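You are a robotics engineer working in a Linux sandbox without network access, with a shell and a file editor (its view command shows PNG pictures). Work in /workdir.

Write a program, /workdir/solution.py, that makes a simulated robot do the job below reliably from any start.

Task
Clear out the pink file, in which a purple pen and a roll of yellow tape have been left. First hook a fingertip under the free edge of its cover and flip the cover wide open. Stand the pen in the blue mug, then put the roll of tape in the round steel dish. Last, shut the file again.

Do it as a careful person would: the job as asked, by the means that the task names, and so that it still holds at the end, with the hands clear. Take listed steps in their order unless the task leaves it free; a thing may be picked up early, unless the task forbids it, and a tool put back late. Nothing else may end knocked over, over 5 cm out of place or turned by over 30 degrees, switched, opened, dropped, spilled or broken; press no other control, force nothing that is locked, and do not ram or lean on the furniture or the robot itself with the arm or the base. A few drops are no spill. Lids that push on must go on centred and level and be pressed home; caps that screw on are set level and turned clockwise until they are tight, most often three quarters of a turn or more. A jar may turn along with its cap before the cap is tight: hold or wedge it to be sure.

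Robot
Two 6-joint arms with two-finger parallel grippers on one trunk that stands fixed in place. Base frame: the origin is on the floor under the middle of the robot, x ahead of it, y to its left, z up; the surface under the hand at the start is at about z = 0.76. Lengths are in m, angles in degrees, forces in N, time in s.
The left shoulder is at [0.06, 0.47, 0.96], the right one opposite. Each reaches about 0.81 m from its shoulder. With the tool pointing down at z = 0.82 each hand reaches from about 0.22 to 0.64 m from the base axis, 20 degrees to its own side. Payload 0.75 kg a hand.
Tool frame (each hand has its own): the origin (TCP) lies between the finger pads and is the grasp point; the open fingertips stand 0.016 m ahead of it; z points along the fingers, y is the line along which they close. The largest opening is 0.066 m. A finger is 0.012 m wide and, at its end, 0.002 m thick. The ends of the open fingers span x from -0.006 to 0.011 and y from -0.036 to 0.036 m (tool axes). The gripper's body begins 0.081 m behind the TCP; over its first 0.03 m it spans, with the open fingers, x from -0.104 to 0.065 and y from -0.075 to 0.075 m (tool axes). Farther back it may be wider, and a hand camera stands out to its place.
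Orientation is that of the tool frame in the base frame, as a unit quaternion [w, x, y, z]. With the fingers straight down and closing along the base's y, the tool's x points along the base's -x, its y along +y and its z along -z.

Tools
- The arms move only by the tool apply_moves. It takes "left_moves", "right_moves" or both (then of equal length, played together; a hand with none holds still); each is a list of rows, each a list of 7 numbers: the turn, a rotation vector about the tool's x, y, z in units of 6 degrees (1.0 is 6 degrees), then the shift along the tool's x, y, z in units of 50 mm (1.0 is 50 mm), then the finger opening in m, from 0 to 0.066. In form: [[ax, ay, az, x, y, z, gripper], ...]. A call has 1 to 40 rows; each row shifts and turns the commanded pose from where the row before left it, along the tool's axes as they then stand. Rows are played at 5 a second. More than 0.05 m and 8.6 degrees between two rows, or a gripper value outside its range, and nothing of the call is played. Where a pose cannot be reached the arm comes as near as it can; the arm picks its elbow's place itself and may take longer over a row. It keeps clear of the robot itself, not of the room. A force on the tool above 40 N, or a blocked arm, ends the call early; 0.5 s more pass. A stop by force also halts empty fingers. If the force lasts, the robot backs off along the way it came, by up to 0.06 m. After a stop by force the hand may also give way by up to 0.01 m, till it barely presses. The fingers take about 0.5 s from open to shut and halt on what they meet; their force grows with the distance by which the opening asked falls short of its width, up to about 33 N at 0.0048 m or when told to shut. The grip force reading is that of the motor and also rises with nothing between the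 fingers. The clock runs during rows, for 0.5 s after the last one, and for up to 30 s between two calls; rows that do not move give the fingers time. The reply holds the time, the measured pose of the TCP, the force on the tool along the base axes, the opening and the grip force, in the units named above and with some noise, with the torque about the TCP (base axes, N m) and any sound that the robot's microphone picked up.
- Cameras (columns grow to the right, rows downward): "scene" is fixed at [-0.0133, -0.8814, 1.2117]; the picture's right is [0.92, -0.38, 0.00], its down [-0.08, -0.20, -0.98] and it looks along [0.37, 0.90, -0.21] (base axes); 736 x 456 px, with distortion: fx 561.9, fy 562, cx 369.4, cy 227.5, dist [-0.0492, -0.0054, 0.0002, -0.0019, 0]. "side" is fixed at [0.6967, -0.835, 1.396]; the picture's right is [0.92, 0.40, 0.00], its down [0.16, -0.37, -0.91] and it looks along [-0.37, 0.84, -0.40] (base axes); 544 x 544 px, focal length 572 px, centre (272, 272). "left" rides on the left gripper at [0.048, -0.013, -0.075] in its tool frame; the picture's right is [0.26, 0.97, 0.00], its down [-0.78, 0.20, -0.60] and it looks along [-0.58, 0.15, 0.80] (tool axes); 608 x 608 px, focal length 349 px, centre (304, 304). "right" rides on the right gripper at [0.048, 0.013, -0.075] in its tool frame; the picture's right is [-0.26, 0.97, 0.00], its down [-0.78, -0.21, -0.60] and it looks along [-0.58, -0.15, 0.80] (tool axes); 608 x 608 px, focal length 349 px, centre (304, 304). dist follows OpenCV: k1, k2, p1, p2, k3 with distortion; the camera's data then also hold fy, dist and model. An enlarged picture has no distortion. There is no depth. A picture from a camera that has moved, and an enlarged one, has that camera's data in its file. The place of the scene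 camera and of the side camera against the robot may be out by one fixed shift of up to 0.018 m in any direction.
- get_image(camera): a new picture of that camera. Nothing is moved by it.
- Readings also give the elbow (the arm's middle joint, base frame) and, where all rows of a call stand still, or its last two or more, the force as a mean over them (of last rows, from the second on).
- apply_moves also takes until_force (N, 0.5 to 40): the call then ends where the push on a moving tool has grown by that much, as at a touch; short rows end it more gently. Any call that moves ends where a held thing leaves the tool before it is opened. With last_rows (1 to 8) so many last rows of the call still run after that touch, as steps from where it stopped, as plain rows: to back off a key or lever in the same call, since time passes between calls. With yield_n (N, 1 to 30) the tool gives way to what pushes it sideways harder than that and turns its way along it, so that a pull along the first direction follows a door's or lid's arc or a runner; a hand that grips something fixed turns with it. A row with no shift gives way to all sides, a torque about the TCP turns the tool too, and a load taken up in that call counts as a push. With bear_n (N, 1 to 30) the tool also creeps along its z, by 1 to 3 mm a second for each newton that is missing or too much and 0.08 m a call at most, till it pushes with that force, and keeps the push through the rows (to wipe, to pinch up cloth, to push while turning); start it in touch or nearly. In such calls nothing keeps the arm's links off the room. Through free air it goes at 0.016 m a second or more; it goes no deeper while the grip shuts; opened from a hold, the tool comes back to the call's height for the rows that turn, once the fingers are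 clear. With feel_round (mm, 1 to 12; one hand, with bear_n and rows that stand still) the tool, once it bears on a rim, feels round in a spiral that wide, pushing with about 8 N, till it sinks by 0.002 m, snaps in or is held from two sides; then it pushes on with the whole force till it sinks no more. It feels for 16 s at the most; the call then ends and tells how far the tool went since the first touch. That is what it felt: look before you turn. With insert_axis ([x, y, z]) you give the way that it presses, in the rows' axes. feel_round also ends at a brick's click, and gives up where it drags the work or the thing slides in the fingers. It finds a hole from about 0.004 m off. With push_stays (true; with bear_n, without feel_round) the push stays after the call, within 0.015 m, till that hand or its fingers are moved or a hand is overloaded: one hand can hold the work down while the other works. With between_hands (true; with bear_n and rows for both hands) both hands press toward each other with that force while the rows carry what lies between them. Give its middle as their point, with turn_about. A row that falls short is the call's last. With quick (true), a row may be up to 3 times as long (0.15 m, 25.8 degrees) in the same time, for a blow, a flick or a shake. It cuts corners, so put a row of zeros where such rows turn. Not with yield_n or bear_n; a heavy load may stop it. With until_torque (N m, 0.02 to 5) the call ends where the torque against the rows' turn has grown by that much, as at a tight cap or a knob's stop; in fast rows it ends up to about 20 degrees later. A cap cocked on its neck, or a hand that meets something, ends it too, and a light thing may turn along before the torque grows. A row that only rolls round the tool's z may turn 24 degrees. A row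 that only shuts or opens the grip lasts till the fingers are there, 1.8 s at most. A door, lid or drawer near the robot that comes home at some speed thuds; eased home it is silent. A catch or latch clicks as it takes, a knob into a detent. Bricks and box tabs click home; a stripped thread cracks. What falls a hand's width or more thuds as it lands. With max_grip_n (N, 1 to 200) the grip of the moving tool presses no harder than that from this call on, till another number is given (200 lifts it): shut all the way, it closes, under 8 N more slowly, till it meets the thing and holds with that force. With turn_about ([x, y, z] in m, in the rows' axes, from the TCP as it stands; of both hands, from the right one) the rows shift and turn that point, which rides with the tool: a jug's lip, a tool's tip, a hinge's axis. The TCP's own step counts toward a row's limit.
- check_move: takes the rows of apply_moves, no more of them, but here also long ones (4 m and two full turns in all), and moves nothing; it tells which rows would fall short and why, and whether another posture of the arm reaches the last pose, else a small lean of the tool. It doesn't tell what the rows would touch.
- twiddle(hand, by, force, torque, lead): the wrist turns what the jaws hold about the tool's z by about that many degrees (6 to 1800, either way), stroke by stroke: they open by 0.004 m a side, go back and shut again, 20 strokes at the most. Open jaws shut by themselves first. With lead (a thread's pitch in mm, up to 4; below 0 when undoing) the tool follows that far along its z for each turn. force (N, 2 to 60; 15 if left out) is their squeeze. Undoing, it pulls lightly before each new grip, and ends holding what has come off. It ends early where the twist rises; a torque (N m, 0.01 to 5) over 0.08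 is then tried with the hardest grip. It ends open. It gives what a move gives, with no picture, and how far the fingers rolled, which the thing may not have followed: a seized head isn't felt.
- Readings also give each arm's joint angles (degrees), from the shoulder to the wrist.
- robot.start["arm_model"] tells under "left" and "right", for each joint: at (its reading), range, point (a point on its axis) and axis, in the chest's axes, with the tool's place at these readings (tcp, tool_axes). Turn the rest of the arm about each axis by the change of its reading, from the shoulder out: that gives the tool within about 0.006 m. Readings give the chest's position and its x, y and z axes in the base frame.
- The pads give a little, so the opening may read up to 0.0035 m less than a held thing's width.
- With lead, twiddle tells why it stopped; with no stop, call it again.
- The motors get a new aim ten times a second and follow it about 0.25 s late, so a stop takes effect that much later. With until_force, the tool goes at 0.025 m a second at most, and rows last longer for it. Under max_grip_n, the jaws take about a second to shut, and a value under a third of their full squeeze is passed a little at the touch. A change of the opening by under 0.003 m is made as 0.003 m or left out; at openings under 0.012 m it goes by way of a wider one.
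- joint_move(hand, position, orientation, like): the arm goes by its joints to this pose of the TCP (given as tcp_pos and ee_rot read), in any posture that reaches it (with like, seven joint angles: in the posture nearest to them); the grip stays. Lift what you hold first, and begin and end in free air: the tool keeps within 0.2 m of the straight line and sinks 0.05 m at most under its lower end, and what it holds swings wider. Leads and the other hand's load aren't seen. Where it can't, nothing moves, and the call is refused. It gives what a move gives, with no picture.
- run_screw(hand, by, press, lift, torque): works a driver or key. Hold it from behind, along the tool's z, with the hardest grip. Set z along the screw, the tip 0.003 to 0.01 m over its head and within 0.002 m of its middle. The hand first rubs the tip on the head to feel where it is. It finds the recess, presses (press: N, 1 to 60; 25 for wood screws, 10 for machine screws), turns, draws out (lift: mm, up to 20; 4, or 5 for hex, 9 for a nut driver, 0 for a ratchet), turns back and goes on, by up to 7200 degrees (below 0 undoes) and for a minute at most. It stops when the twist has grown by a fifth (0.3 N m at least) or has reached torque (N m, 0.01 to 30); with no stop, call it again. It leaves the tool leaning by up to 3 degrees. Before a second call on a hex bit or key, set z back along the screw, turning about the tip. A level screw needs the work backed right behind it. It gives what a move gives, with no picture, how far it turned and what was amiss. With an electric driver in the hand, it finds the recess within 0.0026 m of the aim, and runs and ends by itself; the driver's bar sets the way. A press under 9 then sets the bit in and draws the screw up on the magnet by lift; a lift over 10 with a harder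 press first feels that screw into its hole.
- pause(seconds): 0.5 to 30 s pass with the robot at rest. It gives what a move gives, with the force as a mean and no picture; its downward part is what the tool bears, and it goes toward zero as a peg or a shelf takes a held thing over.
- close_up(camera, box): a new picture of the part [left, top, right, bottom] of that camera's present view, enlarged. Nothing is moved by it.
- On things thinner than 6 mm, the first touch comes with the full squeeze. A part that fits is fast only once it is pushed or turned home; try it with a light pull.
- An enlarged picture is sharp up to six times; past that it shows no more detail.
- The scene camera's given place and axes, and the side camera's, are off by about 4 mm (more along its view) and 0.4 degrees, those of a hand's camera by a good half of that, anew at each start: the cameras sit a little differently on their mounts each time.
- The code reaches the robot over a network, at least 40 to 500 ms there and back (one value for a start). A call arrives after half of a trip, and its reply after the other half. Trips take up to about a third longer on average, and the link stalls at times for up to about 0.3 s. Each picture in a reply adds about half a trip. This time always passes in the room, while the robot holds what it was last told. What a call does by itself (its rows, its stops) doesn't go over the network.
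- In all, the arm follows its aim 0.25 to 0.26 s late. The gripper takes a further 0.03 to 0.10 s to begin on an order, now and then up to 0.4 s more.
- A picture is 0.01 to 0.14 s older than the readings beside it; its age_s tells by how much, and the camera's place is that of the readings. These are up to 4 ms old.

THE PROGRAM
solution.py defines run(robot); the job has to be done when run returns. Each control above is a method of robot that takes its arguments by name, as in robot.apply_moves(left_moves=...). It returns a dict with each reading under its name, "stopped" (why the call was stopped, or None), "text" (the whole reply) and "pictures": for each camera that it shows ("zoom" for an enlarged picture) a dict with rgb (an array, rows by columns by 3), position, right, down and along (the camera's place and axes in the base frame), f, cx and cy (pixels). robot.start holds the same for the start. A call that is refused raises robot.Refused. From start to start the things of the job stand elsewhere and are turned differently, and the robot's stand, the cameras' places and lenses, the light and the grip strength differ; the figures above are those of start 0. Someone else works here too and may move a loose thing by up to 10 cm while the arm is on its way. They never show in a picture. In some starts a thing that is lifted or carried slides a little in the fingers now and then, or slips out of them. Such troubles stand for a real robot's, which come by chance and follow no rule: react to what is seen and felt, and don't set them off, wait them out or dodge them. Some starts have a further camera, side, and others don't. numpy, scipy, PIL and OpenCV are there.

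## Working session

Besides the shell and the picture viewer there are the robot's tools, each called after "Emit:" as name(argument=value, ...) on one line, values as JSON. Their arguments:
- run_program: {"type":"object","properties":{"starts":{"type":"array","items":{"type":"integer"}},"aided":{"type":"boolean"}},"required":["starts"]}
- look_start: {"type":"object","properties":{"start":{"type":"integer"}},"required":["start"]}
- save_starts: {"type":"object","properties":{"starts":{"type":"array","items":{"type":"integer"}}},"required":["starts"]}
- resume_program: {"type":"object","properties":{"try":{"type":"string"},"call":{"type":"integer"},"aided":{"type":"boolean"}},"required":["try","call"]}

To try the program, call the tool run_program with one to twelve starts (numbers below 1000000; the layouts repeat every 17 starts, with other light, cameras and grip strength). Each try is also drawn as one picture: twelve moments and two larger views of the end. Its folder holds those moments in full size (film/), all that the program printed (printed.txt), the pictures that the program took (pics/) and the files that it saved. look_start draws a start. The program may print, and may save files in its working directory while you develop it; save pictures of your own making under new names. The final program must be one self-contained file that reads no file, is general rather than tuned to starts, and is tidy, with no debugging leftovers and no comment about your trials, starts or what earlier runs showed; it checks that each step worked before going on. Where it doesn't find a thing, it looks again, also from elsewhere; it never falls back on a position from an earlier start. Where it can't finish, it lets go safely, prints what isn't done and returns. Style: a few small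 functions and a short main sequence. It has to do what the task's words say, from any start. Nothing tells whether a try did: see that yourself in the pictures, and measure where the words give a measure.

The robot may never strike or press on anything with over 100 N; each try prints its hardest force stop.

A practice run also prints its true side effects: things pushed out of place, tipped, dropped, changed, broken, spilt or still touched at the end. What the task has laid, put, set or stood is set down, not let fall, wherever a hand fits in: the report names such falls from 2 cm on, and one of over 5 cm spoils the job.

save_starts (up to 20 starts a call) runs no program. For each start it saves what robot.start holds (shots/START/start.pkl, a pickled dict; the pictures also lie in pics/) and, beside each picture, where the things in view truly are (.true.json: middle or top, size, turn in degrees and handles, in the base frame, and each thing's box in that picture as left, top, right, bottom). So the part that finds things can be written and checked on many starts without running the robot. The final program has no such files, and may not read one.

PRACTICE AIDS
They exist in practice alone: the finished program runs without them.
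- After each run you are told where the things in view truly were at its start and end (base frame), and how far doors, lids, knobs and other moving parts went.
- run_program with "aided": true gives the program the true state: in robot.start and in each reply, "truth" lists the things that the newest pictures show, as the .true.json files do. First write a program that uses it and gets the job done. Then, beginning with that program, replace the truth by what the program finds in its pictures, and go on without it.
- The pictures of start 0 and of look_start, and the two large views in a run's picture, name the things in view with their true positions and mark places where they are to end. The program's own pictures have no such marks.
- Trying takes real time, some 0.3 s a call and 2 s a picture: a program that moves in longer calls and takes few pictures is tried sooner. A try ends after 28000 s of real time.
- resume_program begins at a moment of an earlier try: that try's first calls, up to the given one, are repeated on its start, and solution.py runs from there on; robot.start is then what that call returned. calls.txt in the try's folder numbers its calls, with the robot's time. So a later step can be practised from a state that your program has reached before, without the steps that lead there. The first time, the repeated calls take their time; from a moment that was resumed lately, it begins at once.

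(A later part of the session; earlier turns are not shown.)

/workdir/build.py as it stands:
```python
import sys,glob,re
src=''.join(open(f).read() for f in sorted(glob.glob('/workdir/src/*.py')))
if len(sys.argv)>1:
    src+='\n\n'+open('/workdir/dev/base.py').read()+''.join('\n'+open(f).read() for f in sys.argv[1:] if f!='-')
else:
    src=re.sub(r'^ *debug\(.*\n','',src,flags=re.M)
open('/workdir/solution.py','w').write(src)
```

Emit:
run_program(starts=[1010,1027,1044,1061,1012,1013,1014,1015], aided=true)

```text
start 1010: the program ran to its end; ended at 241 s after 155 calls; force stops 0; side effects: none; picture: runs/037_start1010/film.png
truly, at the start (base frame, m): file cover middle [0.371, 0.2, 0.807], turned to -14.5 degrees (shut -15.0, open 170.0); mug blue top [0.345, 0.544, 0.767], turned -159.0 degrees; insulating tape middle [0.435, 0.105, 0.785], turned -90.0 degrees; parts dish top [0.355, -0.119, 0.774], turned -1.0 degrees; spiral notebook middle [0.31, -0.36, 0.765], turned 6.0 degrees; mug middle [0.328, 0.538, 0.807], turned -159.0 degrees; lever arch file middle [0.37, 0.2, 0.797], turned -180.0 degrees
truly, at the end (base frame, m): file cover middle [0.375, 0.202, 0.807], turned to -14.5 degrees (shut -15.0, open 170.0); pen middle [0.337, 0.523, 0.834], turned 65.0 degrees; mug blue top [0.345, 0.544, 0.767], turned -159.0 degrees; insulating tape middle [0.356, -0.122, 0.783], turned -68.0 degrees; parts dish top [0.355, -0.119, 0.774], turned -1.0 degrees; mug middle [0.328, 0.538, 0.807], turned -159.0 degrees; spiral notebook middle [0.31, -0.36, 0.765], turned 6.0 degrees
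truly, parts that move: file cover turns from -15 (shut) to 170 (open) degrees: -14.5 at the start, -14.5 to 170 on the way, -14.5 at the end; left monitor power button slides from 0 (shut) to 2 (open) mm: -0 at the start, -0 to -0 on the way, -0 at the end
All done.

start 1027: the program ran to its end; ended at 241 s after 154 calls; force stops 0; side effects: none; picture: runs/037_start1027/film.png
truly, at the start (base frame, m): file cover middle [0.371, 0.2, 0.807], turned to -14.5 degrees (shut -15.0, open 170.0); mug blue top [0.345, 0.544, 0.767], turned -159.0 degrees; insulating tape middle [0.435, 0.105, 0.785], turned -90.0 degrees; parts dish top [0.355, -0.119, 0.774], turned -1.0 degrees; spiral notebook middle [0.31, -0.36, 0.765], turned 6.0 degrees; lever arch file middle [0.37, 0.2, 0.797], turned -180.0 degrees
truly, at the end (base frame, m): file cover middle [0.373, 0.205, 0.807], turned to -14.5 degrees (shut -15.0, open 170.0); pen middle [0.352, 0.523, 0.834], turned 116.0 degrees; mug blue top [0.345, 0.544, 0.767], turned -159.0 degrees; insulating tape middle [0.358, -0.113, 0.783], turned -52.0 degrees; parts dish top [0.355, -0.119, 0.774], turned -1.0 degrees; mug middle [0.328, 0.538, 0.807], turned -159.0 degrees; spiral notebook middle [0.31, -0.36, 0.765], turned 6.0 degrees
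truly, parts that move: file cover turns from -15 (shut) to 170 (open) degrees: -14.5 at the start, -14.5 to 170 on the way, -14.5 at the end; left monitor power button slides from 0 (shut) to 2 (open) mm: -0 at the start, -0 to -0 on the way, -0 at the end
All done.

start 1044: the program ran to its end; ended at 268 s after 153 calls; force stops 0; side effects: none; picture: runs/037_start1044/film.png
truly, at the start (base frame, m): file cover middle [0.371, 0.2, 0.807], turned to -14.5 degrees (shut -15.0, open 170.0); mug blue top [0.345, 0.544, 0.767], turned -159.0 degrees; insulating tape middle [0.435, 0.105, 0.785], turned -90.0 degrees; parts dish top [0.355, -0.119, 0.774], turned -1.0 degrees; spiral notebook middle [0.31, -0.36, 0.765], turned 6.0 degrees; lever arch file middle [0.37, 0.2, 0.797], turned -180.0 degrees; mug middle [0.328, 0.538, 0.807], turned -159.0 degrees; monitor middle [0.785, 0.314, 1.014], turned -91.0 degrees
truly, at the end (base frame, m): file cover middle [0.372, 0.204, 0.807], turned to -14.5 degrees (shut -15.0, open 170.0); pen middle [0.341, 0.522, 0.834], turned 78.0 degrees; mug blue top [0.345, 0.544, 0.767], turned -159.0 degrees; insulating tape middle [0.354, -0.12, 0.783], turned -62.0 degrees; parts dish top [0.355, -0.119, 0.774], turned -1.0 degrees; mug middle [0.328, 0.538, 0.807], turned -159.0 degrees; spiral notebook middle [0.31, -0.36, 0.765], turned 6.0 degrees
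truly, parts that move: file cover turns from -15 (shut) to 170 (open) degrees: -14.5 at the start, -14.5 to 170 on the way, -14.5 at the end; left monitor power button slides from 0 (shut) to 2 (open) mm: -0 at the start, -0 to -0 on the way, -0 at the end
All done.

start 1061: the program ran to its end; ended at 246 s after 152 calls; force stops 0; side effects: none; picture: runs/037_start1061/film.png
truly, at the start (base frame, m): file cover middle [0.371, 0.2, 0.807], turned to -14.5 degrees (shut -15.0, open 170.0); mug blue top [0.345, 0.544, 0.767], turned -159.0 degrees; insulating tape middle [0.435, 0.105, 0.785], turned -90.0 degrees; parts dish top [0.355, -0.119, 0.774], turned -1.0 degrees; spiral notebook middle [0.31, -0.36, 0.765], turned 6.0 degrees; lever arch file middle [0.37, 0.2, 0.797], turned -180.0 degrees; mug middle [0.328, 0.538, 0.807], turned -159.0 degrees
truly, at the end (base frame, m): file cover middle [0.374, 0.203, 0.807], turned to -14.5 degrees (shut -15.0, open 170.0); pen middle [0.342, 0.522, 0.835], turned 75.0 degrees; mug blue top [0.345, 0.544, 0.767], turned -159.0 degrees; insulating tape middle [0.355, -0.12, 0.783], turned -70.0 degrees; parts dish top [0.355, -0.119, 0.774], turned -1.0 degrees; mug middle [0.328, 0.538, 0.807], turned -159.0 degrees; spiral notebook middle [0.31, -0.36, 0.765], turned 6.0 degrees
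truly, parts that move: file cover turns from -15 (shut) to 170 (open) degrees: -14.5 at the start, -14.5 to 170 on the way, -14.5 at the end; left monitor power button slides from 0 (shut) to 2 (open) mm: -0 at the start, -0 to -0 on the way, -0 at the end
All done.

start 1012: the program ran to its end; ended at 306 s after 168 calls; force stops 0; side effects: none; picture: runs/037_start1012/film.png
truly, at the start (base frame, m): file cover middle [0.371, 0.1, 0.807], turned to -14.5 degrees (shut -15.0, open 170.0); insulating tape middle [0.435, 0.005, 0.785], turned -90.0 degrees; parts dish top [0.336, -0.188, 0.774], turned -33.0 degrees; spiral notebook middle [0.31, -0.46, 0.765], turned 6.0 degrees; lever arch file middle [0.37, 0.1, 0.797], turned -180.0 degrees
truly, at the end (base frame, m): file cover middle [0.372, 0.104, 0.807], turned to -14.5 degrees (shut -15.0, open 170.0); pen middle [0.458, 0.356, 0.832], turned 83.0 degrees; insulating tape middle [0.339, -0.185, 0.783], turned -92.0 degrees; parts dish top [0.336, -0.188, 0.774], turned -33.0 degrees; spiral notebook middle [0.31, -0.46, 0.765], turned 6.0 degrees; mug middle [0.462, 0.357, 0.807], turned -89.0 degrees
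truly, parts that move: file cover turns from -15 (shut) to 170 (open) degrees: -14.5 at the start, -14.5 to 170 on the way, -14.5 at the end; left monitor power button slides from 0 (shut) to 2 (open) mm: -0 at the start, -0 to -0 on the way, -0 at the end
Trouble: the pen is not where it was.
All done.

start 1013: the program ran to its end; ended at 268 s after 152 calls; force stops 0; side effects: none; picture: runs/037_start1013/film.png
truly, at the start (base frame, m): file cover middle [0.371, 0.15, 0.807], turned to -14.5 degrees (shut -15.0, open 170.0); mug blue top [0.418, 0.441, 0.767], turned -2.0 degrees; insulating tape middle [0.435, 0.055, 0.785], turned -90.0 degrees; parts dish top [0.338, -0.176, 0.774], turned -56.0 degrees; spiral notebook middle [0.31, -0.41, 0.765], turned 6.0 degrees; mug middle [0.436, 0.44, 0.807], turned -2.0 degrees; lever arch file middle [0.37, 0.15, 0.797], turned -180.0 degrees
truly, at the end (base frame, m): file cover middle [0.37, 0.155, 0.807], turned to -14.5 degrees (shut -15.0, open 170.0); pen middle [0.411, 0.445, 0.825], turned -41.0 degrees; mug blue top [0.418, 0.441, 0.767], turned -2.0 degrees; insulating tape middle [0.342, -0.172, 0.783], turned -87.0 degrees; parts dish top [0.338, -0.176, 0.774], turned -56.0 degrees; mug middle [0.436, 0.44, 0.807], turned -2.0 degrees; spiral notebook middle [0.31, -0.41, 0.765], turned 6.0 degrees
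truly, parts that move: file cover turns from -15 (shut) to 170 (open) degrees: -14.5 at the start, -14.5 to 170 on the way, -14.5 at the end; left monitor power button slides from 0 (shut) to 2 (open) mm: -0 at the start, -0 to -0 on the way, -0 at the end
All done.

start 1014: the program ran to its end; ended at 224 s after 156 calls; force stops 0; side effects: none; picture: runs/037_start1014/film.png
truly, at the start (base frame, m): file cover middle [0.371, -0.15, 0.807], turned to -14.5 degrees (shut -15.0, open 170.0); mug blue top [0.365, 0.12, 0.767], turned 63.0 degrees; insulating tape middle [0.435, -0.245, 0.785], turned -90.0 degrees; parts dish top [0.308, -0.435, 0.774], turned 59.0 degrees; steel parts dish middle [0.308, -0.435, 0.781], turned 59.0 degrees; lever arch file middle [0.37, -0.15, 0.797], turned -180.0 degrees; standby battery middle [0.53, 0.39, 0.788], turned -87.0 degrees
truly, at the end (base frame, m): file cover middle [0.37, -0.141, 0.807], turned to -14.5 degrees (shut -15.0, open 170.0); pen middle [0.363, 0.11, 0.826], turned 37.0 degrees; mug blue top [0.365, 0.12, 0.767], turned 63.0 degrees; insulating tape middle [0.31, -0.431, 0.783], turned -116.0 degrees; parts dish top [0.308, -0.435, 0.774], turned 59.0 degrees; steel parts dish middle [0.308, -0.435, 0.781], turned 59.0 degrees; spiral notebook middle [0.31, -0.71, 0.765], turned 6.0 degrees; standby battery middle [0.53, 0.39, 0.788], turned -87.0 degrees
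truly, parts that move: file cover turns from -15 (shut) to 170 (open) degrees: -14.5 at the start, -14.5 to 170 on the way, -14.5 at the end; left monitor power button slides from 0 (shut) to 2 (open) mm: -0 at the start, -0 to -0 on the way, -0 at the end
All done.

start 1015: the program ran to its end; ended at 311 s after 173 calls; force stops 0; side effects: none; picture: runs/037_start1015/film.png
truly, at the start (base frame, m): file cover middle [0.371, 0.15, 0.807], turned to -14.5 degrees (shut -15.0, open 170.0); mug blue top [0.319, 0.403, 0.767], turned -30.0 degrees; insulating tape middle [0.435, 0.055, 0.785], turned -90.0 degrees; parts dish top [0.296, -0.139, 0.774], turned 4.0 degrees; mug middle [0.334, 0.394, 0.807], turned -30.0 degrees; spiral notebook middle [0.31, -0.41, 0.765], turned 6.0 degrees; lever arch file middle [0.37, 0.15, 0.797], turned -180.0 degrees
truly, at the end (base frame, m): file cover middle [0.37, 0.155, 0.807], turned to -14.5 degrees (shut -15.0, open 170.0); pen middle [0.306, 0.385, 0.834], turned 51.0 degrees; mug blue top [0.319, 0.403, 0.767], turned -30.0 degrees; insulating tape middle [0.298, -0.135, 0.783], turned -74.0 degrees; parts dish top [0.296, -0.139, 0.774], turned 4.0 degrees; mug middle [0.334, 0.394, 0.807], turned -30.0 degrees; spiral notebook middle [0.31, -0.41, 0.765], turned 6.0 degrees
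truly, parts that move: file cover turns from -15 (shut) to 170 (open) degrees: -14.5 at the start, -14.5 to 170 on the way, -14.5 at the end; left monitor power button slides from 0 (shut) to 2 (open) mm: -0 at the start, -0 to -0 on the way, -0 at the end
Trouble: the tape is not where it was.
All done.
```

View /workdir/runs/037_start1010/film.png

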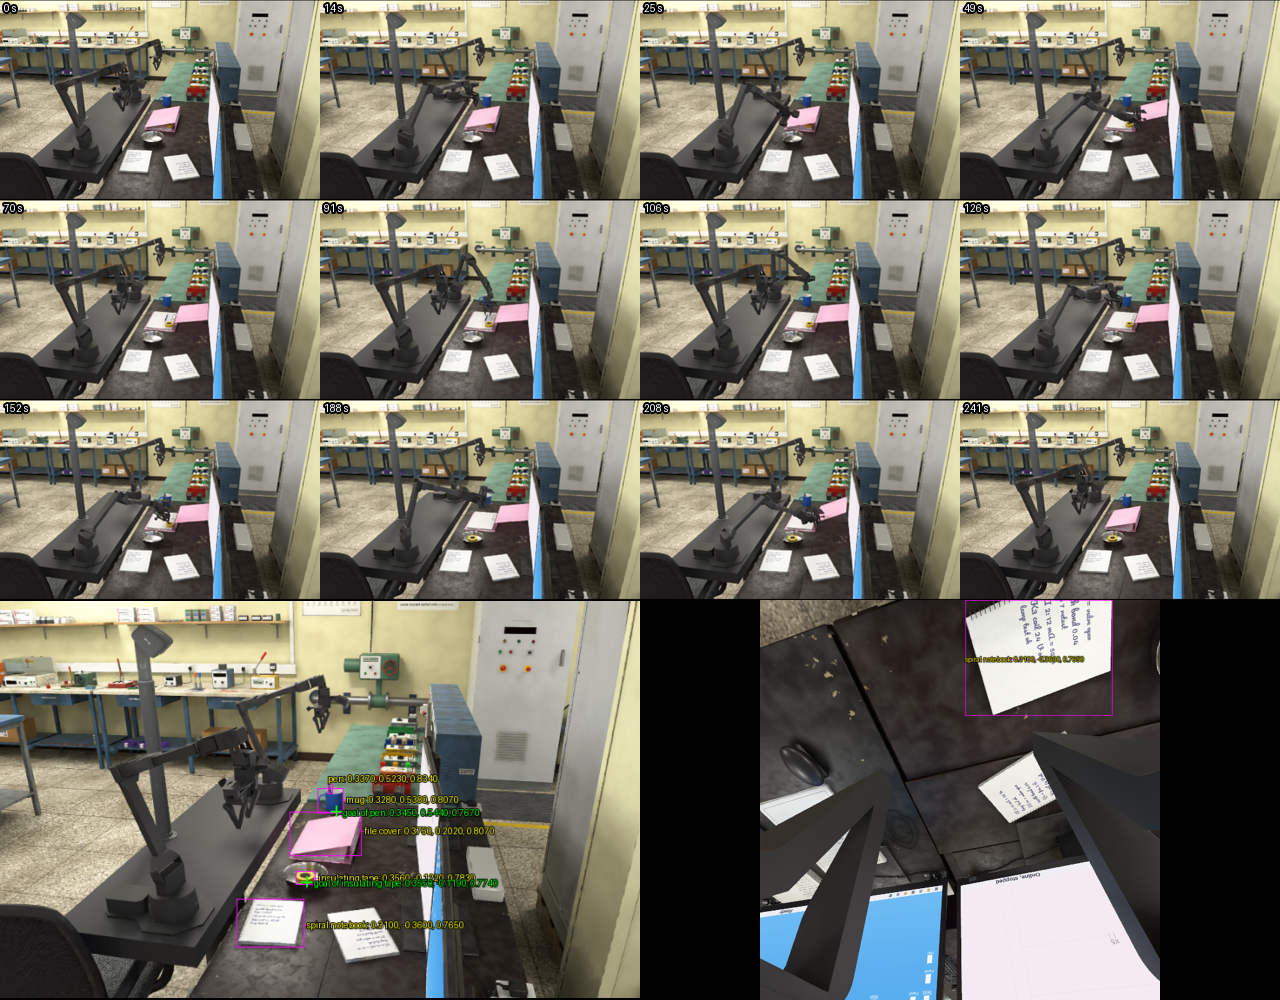

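```bash
cd /workdir && ls runs/037_start1010 && tail -42 runs/037_start1010/calls.txt | cut -c1-220 && cat st.py
```

```text
calls.txt
film
film.png
log.txt
pics
printed.txt
solution.py
v01.pkl
v02.pkl
v03.pkl
v04.pkl
v05.pkl
v06.pkl
v07.pkl
v08.pkl
v09.pkl
v10.pkl
v11.pkl
v12.pkl
v13.pkl
v14.pkl
v15.pkl
v16.pkl
v17.pkl
v18.pkl
v19.pkl
v20.pkl
v21.pkl
v22.pkl
v23.pkl
v24.pkl
v25.pkl
v26.pkl
v27.pkl
v28.pkl
v29.pkl
v30.pkl
v31.pkl
v32.pkl
v33.pkl
v34.pkl
v35.pkl
v36.pkl
v37.pkl
v38.pkl
v39.pkl
v40.pkl
v41.pkl
v42.pkl
v43.pkl
v44.pkl
114 177.1 s get_image
115 179.0 s apply_moves
116 187.6 s apply_moves
117 188.8 s apply_moves
118 188.8 s get_image
119 190.6 s apply_moves
120 190.7 s get_image
121 192.5 s apply_moves
122 193.3 s apply_moves
123 194.1 s apply_moves
124 194.9 s apply_moves
125 196.2 s apply_moves
126 196.9 s apply_moves
127 197.7 s apply_moves
128 199.0 s apply_moves
129 200.2 s apply_moves
130 201.0 s apply_moves
131 201.7 s apply_moves
132 202.6 s apply_moves
133 203.9 s apply_moves
134 204.7 s apply_moves
135 205.4 s apply_moves
136 206.3 s apply_moves
137 207.6 s apply_moves
138 208.3 s apply_moves
139 209.1 s apply_moves
140 209.8 s apply_moves
141 210.6 s apply_moves
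142 211.5 s apply_moves
143 212.2 s apply_moves
144 213.0 s apply_moves
145 213.8 s apply_moves
146 214.5 s apply_moves
147 215.3 s apply_moves
148 216.0 s apply_moves
149 224.8 s apply_moves
150 229.9 s apply_moves
151 231.4 s apply_moves
152 232.6 s apply_moves
153 236.6 s apply_moves
154 236.6 s get_image
155 241.0 s apply_moves
import sys,glob,re
for d in sorted(glob.glob(f'runs/{sys.argv[1]}_start*'),key=lambda d:int(d.split('start')[1])):
    L=open(d+'/log.txt').read().split('\n')
    fits=[l for l in L if l.startswith('fit')]
    bad=[(l.split()[-2:]) for l in fits if 0<float(l.split()[-2])<0.85 or float(l.split()[-1])>15]
    print(d[5:],'held',[l.split()[1] for l in L if l.startswith('held')],'down',[l[5:] for l in L if l.startswith('down')],'badfit',bad,
      'purple',[l.split()[1] for l in L if l.startswith('purple') and float(l.split()[1])>0],'snd',[l.strip()[6:] for l in L if 'sound' in l],[l[8:] for l in L if l.startswith('TROUBLE')])
```

```bash
cd /workdir && python3 st.py 037; python3 build.py && awk 'length>120{print FILENAME": "FNR}' solution.py; grep -n "debug\|open(" solution.py; python3 -m pyflakes solution.py 2>/dev/null; wc solution.py; grep -n "#" solution.py
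```

```text
037_start1010 held ['11.8', '11.5', '11.5', '17.6', '17.6', '17.4'] down ['[ 1.8 -0.6  2.7]', '[ 2.9 -1.   1.5]'] badfit [] purple ['0.07'] snd [] []
037_start1012 held ['8.8', '8.8', '8.8', '13.9', '13.6', '13.6'] down ['[-0.6  0.2 -0.5]', '[ 0.4 -1.  -0.6]'] badfit [] purple ['0.09'] snd [] ['the pen is not where it was']
037_start1013 held ['10.8', '10.8', '10.5', '14.9', '13.9', '13.8'] down ['[ 1.3 -1.   5. ]', '[ 4.5 -0.4  2.9]'] badfit [['0.81', '1.93']] purple ['0.07'] snd [] []
037_start1014 held ['11.1', '11.1', '11.1', '13.8', '13.8', '13.8'] down ['[1.4 1.1 1.2]', '[1.5 1.9 3.8]'] badfit [] purple ['0.13'] snd [] []
037_start1015 held ['11.2', '11.2', '11.2', '16.0', '16.0', '13.6'] down ['[ 1.1 -1.2  3.3]', '[1.4 0.  2.8]'] badfit [['0.73', '1.1']] purple ['0.06'] snd [] ['the tape is not where it was']
037_start1027 held ['11.2', '11.2', '11.2', '17.9', '13.4', '13.4'] down ['[ 0.3 -1.1  3. ]', '[ 2.7  3.5 12. ]'] badfit [['0.79', '1.44']] purple ['0.1'] snd [] []
037_start1044 held ['11.5', '11.5', '11.5', '18.1', '17.8', '16.3'] down ['[ 1.2 -1.7  2.9]', '[-0.2 -1.   3. ]'] badfit [['0.84', '0.73']] purple ['0.07'] snd [] []
037_start1061 held ['11.5', '11.5', '11.5', '18.1', '17.9', '17.9'] down ['[ 1.2 -2.5  1.9]', '[1.  1.3 3.1]'] badfit [] purple ['0.06'] snd [] []
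  993  5573 45477 solution.py
14:# The file's frame lies on the desk under its middle: x toward the spine, y along the hinge.
20:# Sizes of the things; rims and floors are heights over the desk.
39:# ---------------------------------------------------------------- geometry
135:# ---------------------------------------------------------------- pictures
258:# ---------------------------------------------------------------- finding things
353:# ---------------------------------------------------------------- arms
546:# ---------------------------------------------------------------- the desk
658:# ---------------------------------------------------------------- the file
660:# The right hand's way along the cover's free edge. For each angle of the cover: how far from the hinge
661:# the hand is, its heading and tilt, which finger bears the cover and how far behind its tip, and the opening.
742:        for angle in ANGLES[ANGLES > HEAVY][::-1]:  # the stretched arm lifts the most here, so it goes step by step
751:# ---------------------------------------------------------------- pen and tape
951:# ---------------------------------------------------------------- the job
```

```bash
cd /workdir && cat src/b_vision.py src/c_find.py | grep -v "^ *debug("
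```

```text
# ---------------------------------------------------------------- pictures

class View:
    """A picture with its camera's pose, and the part of it that the fingers hide."""

    def __init__(self, picture, gain=1.0):
        balanced = np.where(picture['rgb'] > 250, 255, np.minimum(picture['rgb'] * gain, 255))
        self.rgb = cv2.GaussianBlur(balanced.astype(np.float32), (0, 0), 0.8)
        self.frame = pose(picture['position'], np.column_stack([picture[k] for k in ('right', 'down', 'along')]))
        self.focal = np.array([picture['f'], picture.get('fy', picture['f'])])
        self.centre = np.array([picture['cx'], picture['cy']]) - 0.5
        self.dist = picture.get('dist', np.zeros(5))
        self.hidden = np.zeros(self.rgb.shape[:2], np.float32)

    def project(self, points, frame=None):
        local = carry(np.linalg.inv(self.frame if frame is None else frame), points)
        x, y = np.moveaxis(local[..., :2] / np.maximum(local[..., 2:], 0.005), -1, 0)
        k1, k2, p1, p2, k3 = self.dist
        r2 = np.minimum(x * x + y * y, 1.0)
        scale = 1 + r2 * (k1 + r2 * (k2 + r2 * k3))
        bent = [x * scale + 2 * p1 * x * y + p2 * (r2 + 2 * x * x), y * scale + 2 * p2 * x * y + p1 * (r2 + 2 * y * y)]
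        return np.clip(np.stack(bent, -1) * self.focal + self.centre, -2e4, 2e4)

    def hide(self, points):
        outline = cv2.convexHull(self.project(points).astype(np.int32))
        cv2.fillConvexPoly(self.hidden, outline, 1)
        cv2.polylines(self.hidden, [outline], True, 1, 28)

    def share(self, colour, points):
        """Of those points that are in view, the share that has this colour."""
        pixels = self.project(points)[None]
        seen = sample(self.hidden, pixels, 1) == 0
        return (colour(sample(self.rgb, pixels)) & seen).sum() / max(seen.sum(), 1)


def sample(image, pixels, outside=0):
    return cv2.remap(image.astype(np.float32), pixels.astype(np.float32), None, cv2.INTER_LINEAR, borderValue=outside)


def is_pink(rgb):
    r, g, b = np.moveaxis(rgb, -1, 0)
    return ((r + b) / 2 > 1.09 * g + 5) & (r > 1.06 * g) & (b > 0.93 * g) & (g > 0.45 * np.maximum(r, b)) & (r > 50)


def may_be_pink(rgb):
    """Pink, also where a sheen or overexposure has washed the colour out."""
    r, g, b = np.moveaxis(rgb, -1, 0)
    return is_pink(rgb) | (np.minimum(r, b) > np.maximum(1.03 * g, 120)) | (rgb.min(-1) > 210)


def is_purple(rgb):
    r, g, b = np.moveaxis(rgb, -1, 0)
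    return (r > 1.07 * g) & (b > 1.22 * g + 3) & (b > 1.03 * r)


def is_yellow(rgb):
    r, g, b = np.moveaxis(rgb, -1, 0)
    return (g > 1.7 * b + 10) & (r > 0.88 * g) & (r < 1.6 * g)


def is_blue(rgb):
    r, g, b = np.moveaxis(rgb, -1, 0)
    return (b > 1.35 * g + 5) & (r < 0.9 * g)


def outline_points(view, frame, parts, screens):
    """Points on the silhouette of the convex parts that no screen hides, with its normals in the picture."""
    corners = [view.project(part, frame).astype(np.float32) for part in parts + screens]
    points, normals = [], []
    for part, flat in zip(parts, corners):
        ring = cv2.convexHull(flat, returnPoints=False).ravel()
        others = [cv2.convexHull(other) for other in corners if other is not flat]
        spacing = np.ptp(part, axis=0).max() / 70 + 0.0005
        for a, b in zip(ring, np.roll(ring, -1)):
            line = np.linspace(part[a], part[b], int(np.linalg.norm(part[b] - part[a]) / spacing) + 2)[1:-1]
            for point, pixel in zip(line, view.project(line, frame)):
                normal = unit((flat[b] - flat[a])[::-1] * [1, -1])
                if all(cv2.pointPolygonTest(other, tuple(pixel), True) < -2 for other in others):
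                    points.append(point)
                    normals.append(normal)
    return np.array(points), np.array(normals)


def edge_offsets(view, mask, pixels, normals, reach):
    """How far along each normal the mask ends (nan where it does not), and which points are in view."""
    steps = np.arange(-reach - 4, reach + 5.0)
    scans = pixels[:, None] + steps[:, None] * normals[:, None]
    inside, hidden = sample(mask, scans) > 0.5, sample(view.hidden, scans, 1) > 0
    bright = sample(view.rgb, scans).sum(-1)
    offsets = np.full(len(pixels), np.nan)
    for i in np.flatnonzero(inside.any(1)):
        last = np.flatnonzero(inside[i])[-1]
        if 3 <= last < len(steps) - 4 and not hidden[i, last - 3:last + 5].any():
            slope = np.diff(bright[i, last - 2:last + 4]) ** 2 + 1e-6
            offsets[i] = steps[last] + slope @ np.arange(-1.5, 3) / slope.sum()
    return offsets, ~hidden[:, reach + 4]


def fit_outline(view, mask, frame, parts, screens, spread, reaches=(90, 60, 35, 20, 10, 5, 3)):
    """Fits the camera's pose against the parts so that their outline lies on the mask's, starting from frame.

    Gives the change of that pose, its information matrix and the share of the outline that agrees.
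    """
    change, prior = np.zeros(6), np.linalg.inv(spread)
    for reach in reaches:
        points, normals = outline_points(view, nudged(frame, change), parts, screens)
        if len(points) < 25:
            return change, np.zeros((6, 6)), 0.0
        pixels = view.project(points, nudged(frame, change))
        offsets, seen = edge_offsets(view, mask, pixels, normals, reach)
        found = ~np.isnan(offsets)
        if found.sum() < 25:
            return change, np.zeros((6, 6)), 0.0
        points, normals, edges = points[found], normals[found], (pixels + offsets[:, None] * normals)[found]
        for _ in range(4):
            trials = [nudged(frame, change + step) for step in np.vstack([np.zeros(6), 1e-5 * np.eye(6)])]
            miss = np.array([((edges - view.project(points, trial)) * normals).sum(1) for trial in trials])
            slope = (miss[0] - miss[1:]) / 1e-5
            weighted = slope / ((reach / 4) ** 2 + miss[0] ** 2)
            change = change + np.linalg.solve(weighted @ slope.T + prior, weighted @ miss[0] - prior @ change)
    return change, weighted @ slope.T, (np.abs(offsets) < 2).sum() / seen.sum()


# ---------------------------------------------------------------- finding things

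PITCH = 0.001
GRID = np.moveaxis(np.mgrid[0.16:0.72:PITCH, -0.85:0.85:PITCH, 0:1], 0, -1)[:, :, 0]


def top_view(view, image, height):
    """The image laid onto the level plane at this height; nan where the camera does not see that plane."""
    return sample(np.where(view.hidden > 0, np.nan, image), view.project(GRID + height * UP), np.nan)


def find_ring(view, image, height, radius, allowed=True):
    """The middle of the level circle along which the image falls off outward, or None."""
    flat = cv2.GaussianBlur(top_view(view, image, height), (7, 7), 1.5)
    slopes = np.array(np.gradient(flat))
    seen = np.isfinite(slopes).all(0)
    slopes = np.where(seen, slopes / np.sqrt((slopes ** 2).sum(0) + 0.04 ** 2), 0)
    size = int(radius / PITCH) + 4
    spokes = np.mgrid[-size:size + 1, -size:size + 1] * PITCH
    ring = np.exp(-((np.hypot(*spokes) - radius) / 0.0015) ** 2)
    ring /= ring.sum()

    def around(values, kernel):
        return cv2.filter2D(values.astype(np.float32), -1, kernel, borderType=cv2.BORDER_CONSTANT)

    scores = -sum(around(slope, ring * spoke / radius) for slope, spoke in zip(slopes, spokes))
    scores = allowed * scores / np.maximum(around(seen, ring), 0.55)
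    best = np.unravel_index(scores.argmax(), scores.shape)
    return GRID[best] + height * UP if scores[best] > 0.6 else None


def paleness(view):
    return np.log(view.rgb.min(-1) + 25)


def find_mug(view):
    """The middle of the mug's rim."""
    blue = top_view(view, is_blue(view.rgb), DESK + MUG_RIM) > 0.5
    return find_ring(view, paleness(view), DESK + MUG_RIM, MUG_RADIUS, cv2.blur(np.float32(blue), (120, 120)) > 0.005)


def find_dish(view):
    """The middle of the dish's rim."""
    return find_ring(view, paleness(view), DESK + DISH_RIM, DISH_RADIUS)


def find_tape(view, ground):
    """The tape's pose, under its middle, if it lies flat at this height."""
    top = find_ring(view, ~is_yellow(view.rgb), ground + TAPE_HEIGHT, TAPE_CORE)
    return None if top is None else pose(top - TAPE_HEIGHT * UP)


def find_pen(view, ground):
    """The pen's pose, under its middle and with x toward its point, if it lies flat at this height."""
    height = ground + PEN_RADIUS
    purple = np.uint8(top_view(view, is_purple(view.rgb), height) > 0.5)
    _, labels, stats, _ = cv2.connectedComponentsWithStats(cv2.dilate(purple, np.ones((9, 9))))
    for label in 1 + np.argsort(-stats[1:, cv2.CC_STAT_AREA])[:3]:
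        points = GRID[(labels == label) & (purple > 0)]
        if len(points) < 150:
            continue
        corners = cv2.boxPoints(cv2.minAreaRect(np.float32(points[:, :2] * 1000))) / 1000
        short, long = sorted(np.diff(corners[:3], axis=0), key=np.linalg.norm)
        if np.linalg.norm(short) < 0.018 and 0.072 < np.linalg.norm(long) < 0.096:
            ways = [pose([*corners.mean(0), height], np.radians(bearing(long) + turn) * UP) for turn in (0, 180)]
            return max(ways, key=lambda way: stands_out(view, way)) @ pose([0.02, 0, -PEN_RADIUS])
    return None


def stands_out(view, barrel):
    """How much the strip beyond this end of the pen's barrel differs from its flanks: the grip lies there."""
    strips = carry(barrel, box([0], [-0.012, 0, 0.012], [0])[:, None] + box(np.arange(0.055, 0.088, 0.002), [0], [0]))
    left, middle, right = sample(np.where(view.hidden > 0, np.nan, paleness(view)), view.project(strips), np.nan)
    return np.nan_to_num(np.minimum(abs(middle - left), abs(middle - right)), nan=0.1).mean()


def find_file(view, angle):
    """The place (x, y, yaw) on the desk that best matches the cover's pink and the paper's white, or None."""
    across, cover = np.linspace(-0.15, 0.15, 9), cover_frame(angle)
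    pink, level = may_be_pink(view.rgb), view.rgb.min(-1)
    pale = ~is_pink(view.rgb) & (level > 0.7 * np.median(level[pink])) if pink.any() else pink
    cues = [(carry(cover, box(np.linspace(-0.225, -0.01, 7), across, [0])), 1.3 * pink - 1),
            (carry(cover, box(np.linspace(-COVER, 0, 9), [-0.18, 0.18], [0])), -0.5 * pink),
            (carry(cover, box([-COVER - 0.02, 0.02 if angle == SHUT else -COVER - 0.03], across, [0])), -0.5 * pink)]
    if angle == WIDE:
        cues.append((box(np.linspace(-0.095, 0.08, 6), 0.92 * across, [PAPER]), 1.3 * pale - 1))
    places = box(np.arange(0.25, 0.55, 0.012), np.arange(-0.4, 0.45, 0.015), np.radians(np.arange(-30, 31, 7.5)))
    scores = 0
    for points, worth in cues:
        turned = {yaw: carry(on_desk(0, 0, yaw), points) for yaw in np.unique(places[:, 2])}
        pixels = view.project(np.array([turned[yaw] + [x, y, 0] for x, y, yaw in places]))
        scores = scores + sample(worth * (1 - view.hidden), pixels).mean(1)
    return places[scores.argmax()] if scores.max() > 0.02 else None
```

Emit:
run_program(starts=[1016,1017,1018,1019,1020,1021,1022,1023,1024,1025,1026,1078])

```text
start 1016: the program ran to its end; ended at 288 s after 156 calls; force stops 0; side effects: none; picture: runs/038_start1016/film.png
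truly, at the start (base frame, m): file cover middle [0.371, 0.15, 0.807], turned to -14.5 degrees (shut -15.0, open 170.0); mug blue top [0.362, 0.424, 0.767], turned -92.0 degrees; insulating tape middle [0.435, 0.055, 0.785], turned -90.0 degrees; parts dish top [0.389, -0.171, 0.774], turned -117.0 degrees; mug middle [0.361, 0.406, 0.807], turned -92.0 degrees; spiral notebook middle [0.31, -0.41, 0.765], turned 6.0 degrees; lever arch file middle [0.37, 0.15, 0.797], turned -180.0 degrees
truly, at the end (base frame, m): file cover middle [0.372, 0.152, 0.807], turned to -14.5 degrees (shut -15.0, open 170.0); pen middle [0.38, 0.438, 0.834], turned -137.0 degrees; insulating tape middle [0.394, -0.172, 0.783], turned -104.0 degrees; parts dish top [0.389, -0.171, 0.774], turned -117.0 degrees; mug middle [0.361, 0.406, 0.807], turned -92.0 degrees; spiral notebook middle [0.31, -0.41, 0.765], turned 6.0 degrees
truly, parts that move: file cover turns from -15 (shut) to 170 (open) degrees: -14.5 at the start, -14.5 to 170 on the way, -14.5 at the end; left monitor power button slides from 0 (shut) to 2 (open) mm: -0 at the start, -0 to -0 on the way, -0 at the end
All done.

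start 1017: the program ran to its end; ended at 238 s after 152 calls; force stops 0; side effects: none; picture: runs/038_start1017/film.png
truly, at the start (base frame, m): file cover middle [0.371, 0.15, 0.807], turned to -14.5 degrees (shut -15.0, open 170.0); mug blue top [0.453, 0.505, 0.767], turned -169.0 degrees; insulating tape middle [0.435, 0.055, 0.785], turned -90.0 degrees; parts dish top [0.305, -0.172, 0.774], turned 124.0 degrees; spiral notebook middle [0.31, -0.41, 0.765], turned 6.0 degrees; lever arch file middle [0.37, 0.15, 0.797], turned -180.0 degrees
truly, at the end (base frame, m): file cover middle [0.371, 0.153, 0.807], turned to -14.5 degrees (shut -15.0, open 170.0); pen middle [0.449, 0.526, 0.833], turned -79.0 degrees; mug blue top [0.453, 0.505, 0.767], turned -169.0 degrees; insulating tape middle [0.307, -0.169, 0.783], turned -55.0 degrees; parts dish top [0.305, -0.172, 0.774], turned 125.0 degrees; mug middle [0.435, 0.502, 0.807], turned -169.0 degrees; spiral notebook middle [0.31, -0.41, 0.765], turned 6.0 degrees
truly, parts that move: file cover turns from -15 (shut) to 170 (open) degrees: -14.5 at the start, -14.5 to 170 on the way, -14.5 at the end; left monitor power button slides from 0 (shut) to 2 (open) mm: -0 at the start, -0 to -0 on the way, -0 at the end; annunciator reset button slides from 0 (shut) to 4 (open) mm: -0 at the start, -0 to -0 on the way, -0 at the end
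All done.

start 1018: the program ran to its end; ended at 233 s after 155 calls; force stops 0; side effects: none; picture: runs/038_start1018/film.png
truly, at the start (base frame, m): file cover middle [0.371, 0.15, 0.807], turned to -14.5 degrees (shut -15.0, open 170.0); mug blue top [0.311, 0.387, 0.767], turned 120.0 degrees; insulating tape middle [0.435, 0.055, 0.785], turned -90.0 degrees; parts dish top [0.421, -0.177, 0.774], turned -56.0 degrees; mug middle [0.302, 0.403, 0.807], turned 120.0 degrees; spiral notebook middle [0.31, -0.41, 0.765], turned 6.0 degrees; lever arch file middle [0.37, 0.15, 0.797], turned -180.0 degrees; monitor middle [0.785, 0.264, 1.014], turned -91.0 degrees
truly, at the end (base frame, m): file cover middle [0.371, 0.154, 0.807], turned to -14.5 degrees (shut -15.0, open 170.0); pen middle [0.308, 0.395, 0.825], turned -76.0 degrees; insulating tape middle [0.423, -0.177, 0.783], turned -107.0 degrees; parts dish top [0.421, -0.177, 0.774], turned -56.0 degrees; mug middle [0.302, 0.403, 0.807], turned 120.0 degrees; spiral notebook middle [0.31, -0.41, 0.765], turned 6.0 degrees
truly, parts that move: file cover turns from -15 (shut) to 170 (open) degrees: -14.5 at the start, -14.5 to 170 on the way, -14.5 at the end; left monitor power button slides from 0 (shut) to 2 (open) mm: -0 at the start, -0 to -0 on the way, -0 at the end
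All done.

start 1019: the program ran to its end; ended at 290 s after 179 calls; force stops 0; side effects: none; picture: runs/038_start1019/film.png
truly, at the start (base frame, m): file cover middle [0.371, 0.1, 0.807], turned to -14.5 degrees (shut -15.0, open 170.0); mug blue top [0.368, 0.348, 0.767], turned 0.0 degrees; insulating tape middle [0.435, 0.005, 0.785], turned -90.0 degrees; parts dish top [0.294, -0.188, 0.774], turned -163.0 degrees; mug middle [0.386, 0.348, 0.807], turned 0.0 degrees; steel parts dish middle [0.294, -0.188, 0.781], turned -163.0 degrees; lever arch file middle [0.37, 0.1, 0.797], turned 180.0 degrees
truly, at the end (base frame, m): file cover middle [0.372, 0.11, 0.807], turned to -14.5 degrees (shut -15.0, open 170.0); pen middle [0.366, 0.355, 0.825], turned -76.0 degrees; insulating tape middle [0.294, -0.184, 0.783], turned -98.0 degrees; parts dish top [0.294, -0.188, 0.774], turned -163.0 degrees; spiral notebook middle [0.31, -0.46, 0.765], turned 6.0 degrees; mug middle [0.386, 0.348, 0.807], turned 0.0 degrees
truly, parts that move: file cover turns from -15 (shut) to 170 (open) degrees: -14.5 at the start, -14.5 to 170 on the way, -14.5 at the end; left monitor power button slides from 0 (shut) to 2 (open) mm: -0 at the start, -0 to -0 on the way, -0 at the end
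Trouble: the tape has shifted.
All done.

start 1020: the program ran to its end; ended at 237 s after 151 calls; force stops 0; side effects: none; picture: runs/038_start1020/film.png
truly, at the start (base frame, m): file cover middle [0.371, 0.15, 0.807], turned to -14.5 degrees (shut -15.0, open 170.0); mug blue top [0.394, 0.441, 0.767], turned -90.0 degrees; insulating tape middle [0.435, 0.055, 0.785], turned -90.0 degrees; parts dish top [0.372, -0.147, 0.774], turned -147.0 degrees; spiral notebook middle [0.31, -0.41, 0.765], turned 6.0 degrees; mug middle [0.394, 0.423, 0.807], turned -90.0 degrees; lever arch file middle [0.37, 0.15, 0.797], turned -180.0 degrees
truly, at the end (base frame, m): file cover middle [0.371, 0.153, 0.807], turned to -14.5 degrees (shut -15.0, open 170.0); pen middle [0.382, 0.46, 0.834], turned -58.0 degrees; mug blue top [0.394, 0.441, 0.767], turned -90.0 degrees; insulating tape middle [0.379, -0.141, 0.783], turned -88.0 degrees; parts dish top [0.372, -0.147, 0.774], turned -147.0 degrees; mug middle [0.394, 0.423, 0.807], turned -90.0 degrees; spiral notebook middle [0.31, -0.41, 0.765], turned 6.0 degrees
truly, parts that move: file cover turns from -15 (shut) to 170 (open) degrees: -14.5 at the start, -14.5 to 170 on the way, -14.5 at the end; left monitor power button slides from 0 (shut) to 2 (open) mm: -0 at the start, -0 to -0 on the way, -0 at the end
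All done.

start 1021: the program ran to its end; ended at 232 s after 154 calls; force stops 0; side effects: none; picture: runs/038_start1021/film.png
truly, at the start (base frame, m): file cover middle [0.371, 0.15, 0.807], turned to -14.5 degrees (shut -15.0, open 170.0); mug blue top [0.313, 0.448, 0.767], turned 101.0 degrees; insulating tape middle [0.435, 0.055, 0.785], turned -90.0 degrees; parts dish top [0.263, -0.145, 0.774], turned 22.0 degrees; spiral notebook middle [0.31, -0.41, 0.765], turned 6.0 degrees; lever arch file middle [0.37, 0.15, 0.797], turned -180.0 degrees; mug middle [0.31, 0.466, 0.807], turned 101.0 degrees
truly, at the end (base frame, m): file cover middle [0.37, 0.155, 0.807], turned to -14.5 degrees (shut -15.0, open 170.0); pen middle [0.302, 0.427, 0.836], turned 54.0 degrees; mug blue top [0.313, 0.448, 0.767], turned 101.0 degrees; insulating tape middle [0.267, -0.142, 0.783], turned -48.0 degrees; parts dish top [0.263, -0.145, 0.774], turned 23.0 degrees; mug middle [0.31, 0.466, 0.807], turned 101.0 degrees; spiral notebook middle [0.31, -0.41, 0.765], turned 6.0 degrees
truly, parts that move: file cover turns from -15 (shut) to 170 (open) degrees: -14.5 at the start, -14.5 to 170 on the way, -14.5 at the end; left monitor power button slides from 0 (shut) to 2 (open) mm: -0 at the start, -0 to -0 on the way, -0 at the end
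All done.

start 1022: the program ran to its end; ended at 254 s after 184 calls; force stops 0; side effects: none; picture: runs/038_start1022/film.png
truly, at the start (base frame, m): file cover middle [0.371, -0.15, 0.807], turned to -14.5 degrees (shut -15.0, open 170.0); mug blue top [0.314, 0.154, 0.767], turned -30.0 degrees; insulating tape middle [0.435, -0.245, 0.785], turned -90.0 degrees; parts dish top [0.375, -0.419, 0.774], turned -6.0 degrees; lever arch file middle [0.37, -0.15, 0.797], turned 180.0 degrees; standby battery middle [0.53, 0.39, 0.788], turned -87.0 degrees; steel parts dish middle [0.375, -0.419, 0.781], turned -6.0 degrees
truly, at the end (base frame, m): file cover middle [0.371, -0.144, 0.807], turned to -14.5 degrees (shut -15.0, open 170.0); pen middle [0.299, 0.139, 0.834], turned 52.0 degrees; mug blue top [0.314, 0.154, 0.767], turned -30.0 degrees; insulating tape middle [0.376, -0.418, 0.783], turned -114.0 degrees; parts dish top [0.375, -0.419, 0.774], turned -6.0 degrees; steel parts dish middle [0.375, -0.419, 0.781], turned -6.0 degrees; spiral notebook middle [0.31, -0.71, 0.765], turned 6.0 degrees; standby battery middle [0.53, 0.39, 0.788], turned -87.0 degrees
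truly, parts that move: file cover turns from -15 (shut) to 170 (open) degrees: -14.5 at the start, -14.5 to 170 on the way, -14.5 at the end; left monitor power button slides from 0 (shut) to 2 (open) mm: -0 at the start, -0 to -0 on the way, -0 at the end
Trouble: the left arm was stopped: stopped in row 7 (left hand): the held thing left the tool; the commanded pose is now the measured one.
All done.

start 1023: the program ran to its end; ended at 304 s after 187 calls; force stops 0; side effects: none; picture: runs/038_start1023/film.png
truly, at the start (base frame, m): file cover middle [0.371, -0.15, 0.807], turned to -14.5 degrees (shut -15.0, open 170.0); mug blue top [0.422, 0.175, 0.767], turned -48.0 degrees; insulating tape middle [0.435, -0.245, 0.785], turned -90.0 degrees; parts dish top [0.416, -0.427, 0.774], turned 24.0 degrees; lever arch file middle [0.37, -0.15, 0.797], turned 180.0 degrees; steel parts dish middle [0.416, -0.427, 0.781], turned 24.0 degrees; standby battery middle [0.53, 0.39, 0.788], turned -87.0 degrees
truly, at the end (base frame, m): file cover middle [0.37, -0.143, 0.807], turned to -14.5 degrees (shut -15.0, open 170.0); pen middle [0.444, 0.178, 0.833], turned -172.0 degrees; mug blue top [0.422, 0.175, 0.767], turned -48.0 degrees; insulating tape middle [0.417, -0.426, 0.783], turned -107.0 degrees; parts dish top [0.416, -0.427, 0.774], turned 24.0 degrees; steel parts dish middle [0.416, -0.427, 0.781], turned 24.0 degrees; spiral notebook middle [0.31, -0.71, 0.765], turned 6.0 degrees; standby battery middle [0.53, 0.39, 0.788], turned -87.0 degrees
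truly, parts that move: file cover turns from -15 (shut) to 170 (open) degrees: -14.5 at the start, -14.5 to 170 on the way, -14.5 at the end; left monitor power button slides from 0 (shut) to 2 (open) mm: -0 at the start, -0 to -0 on the way, -0 at the end; annunciator reset button slides from 0 (shut) to 4 (open) mm: -0 at the start, -0 to -0 on the way, -0 at the end
Trouble: the pen has shifted.
All done.

start 1024: the program ran to its end; ended at 241 s after 154 calls; force stops 0; side effects: none; picture: runs/038_start1024/film.png
truly, at the start (base frame, m): file cover middle [0.371, 0.15, 0.807], turned to -14.5 degrees (shut -15.0, open 170.0); insulating tape middle [0.435, 0.055, 0.785], turned -90.0 degrees; parts dish top [0.409, -0.117, 0.774], turned 179.0 degrees; spiral notebook middle [0.31, -0.41, 0.765], turned 6.0 degrees; mug middle [0.442, 0.453, 0.807], turned 20.0 degrees; lever arch file middle [0.37, 0.15, 0.797], turned -180.0 degrees
truly, at the end (base frame, m): file cover middle [0.372, 0.152, 0.807], turned to -14.5 degrees (shut -15.0, open 170.0); pen middle [0.436, 0.466, 0.833], turned -116.0 degrees; insulating tape middle [0.412, -0.116, 0.783], turned -100.0 degrees; parts dish top [0.409, -0.117, 0.774], turned 179.0 degrees; mug middle [0.442, 0.453, 0.807], turned 20.0 degrees; spiral notebook middle [0.31, -0.41, 0.765], turned 6.0 degrees
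truly, parts that move: file cover turns from -15 (shut) to 170 (open) degrees: -14.5 at the start, -14.5 to 170 on the way, -14.5 at the end; left monitor power button slides from 0 (shut) to 2 (open) mm: -0 at the start, -0 to -0 on the way, -0 at the end
All done.

start 1025: the program ran to its end; ended at 267 s after 158 calls; force stops 0; side effects: none; picture: runs/038_start1025/film.png
truly, at the start (base frame, m): file cover middle [0.371, -0.15, 0.807], turned to -14.5 degrees (shut -15.0, open 170.0); mug blue top [0.344, 0.097, 0.767], turned 162.0 degrees; insulating tape middle [0.435, -0.245, 0.785], turned -90.0 degrees; parts dish top [0.432, -0.48, 0.774], turned -78.0 degrees
truly, at the end (base frame, m): file cover middle [0.37, -0.145, 0.807], turned to -14.5 degrees (shut -15.0, open 170.0); pen middle [0.367, 0.099, 0.835], turned 180.0 degrees; mug blue top [0.344, 0.097, 0.767], turned 162.0 degrees; insulating tape middle [0.433, -0.478, 0.783], turned -124.0 degrees; parts dish top [0.432, -0.48, 0.774], turned -78.0 degrees; steel parts dish middle [0.432, -0.48, 0.781], turned -78.0 degrees; spiral notebook middle [0.31, -0.71, 0.765], turned 6.0 degrees
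truly, parts that move: file cover turns from -15 (shut) to 170 (open) degrees: -14.5 at the start, -14.5 to 170 on the way, -14.5 at the end; left monitor power button slides from 0 (shut) to 2 (open) mm: -0 at the start, -0 to -0 on the way, -0 at the end
All done.

start 1026: the program ran to its end; ended at 288 s after 153 calls; force stops 0; side effects: none; picture: runs/038_start1026/film.png
truly, at the start (base frame, m): file cover middle [0.371, 0.15, 0.807], turned to -14.5 degrees (shut -15.0, open 170.0); mug blue top [0.438, 0.469, 0.767], turned -83.0 degrees; insulating tape middle [0.435, 0.055, 0.785], turned -90.0 degrees; parts dish top [0.412, -0.125, 0.774], turned 0.0 degrees; spiral notebook middle [0.31, -0.41, 0.765], turned 6.0 degrees; mug middle [0.44, 0.451, 0.807], turned -83.0 degrees; lever arch file middle [0.37, 0.15, 0.797], turned -180.0 degrees
truly, at the end (base frame, m): file cover middle [0.372, 0.152, 0.807], turned to -14.5 degrees (shut -15.0, open 170.0); pen middle [0.446, 0.458, 0.826], turned 78.0 degrees; mug blue top [0.438, 0.469, 0.767], turned -83.0 degrees; insulating tape middle [0.417, -0.125, 0.783], turned -96.0 degrees; parts dish top [0.412, -0.125, 0.774], turned 0.0 degrees; mug middle [0.44, 0.451, 0.807], turned -83.0 degrees; spiral notebook middle [0.31, -0.41, 0.765], turned 6.0 degrees
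truly, parts that move: file cover turns from -15 (shut) to 170 (open) degrees: -14.5 at the start, -14.5 to 170 on the way, -14.5 at the end; left monitor power button slides from 0 (shut) to 2 (open) mm: -0 at the start, -0 to -0 on the way, -0 at the end; annunciator reset button slides from 0 (shut) to 4 (open) mm: -0 at the start, -0 to -0 on the way, -0 at the end
All done.

start 1078: the program ran to its end; ended at 267 s after 152 calls; force stops 0; side effects: none; picture: runs/038_start1078/film.png
truly, at the start (base frame, m): file cover middle [0.371, 0.2, 0.807], turned to -14.5 degrees (shut -15.0, open 170.0); mug blue top [0.345, 0.544, 0.767], turned -159.0 degrees; insulating tape middle [0.435, 0.105, 0.785], turned -90.0 degrees; parts dish top [0.355, -0.119, 0.774], turned -1.0 degrees; mug middle [0.328, 0.538, 0.807], turned -159.0 degrees; spiral notebook middle [0.31, -0.36, 0.765], turned 6.0 degrees; lever arch file middle [0.37, 0.2, 0.797], turned -180.0 degrees
truly, at the end (base frame, m): file cover middle [0.375, 0.203, 0.807], turned to -14.5 degrees (shut -15.0, open 170.0); pen middle [0.342, 0.552, 0.825], turned -49.0 degrees; mug blue top [0.345, 0.544, 0.767], turned -159.0 degrees; insulating tape middle [0.358, -0.115, 0.783], turned -67.0 degrees; parts dish top [0.355, -0.119, 0.774], turned -1.0 degrees; mug middle [0.328, 0.538, 0.807], turned -159.0 degrees; spiral notebook middle [0.31, -0.36, 0.765], turned 6.0 degrees
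truly, parts that move: file cover turns from -15 (shut) to 170 (open) degrees: -14.5 at the start, -14.5 to 170 on the way, -14.5 at the end; left monitor power button slides from 0 (shut) to 2 (open) mm: -0 at the start, -0 to -0 on the way, -0 at the end
All done.
```

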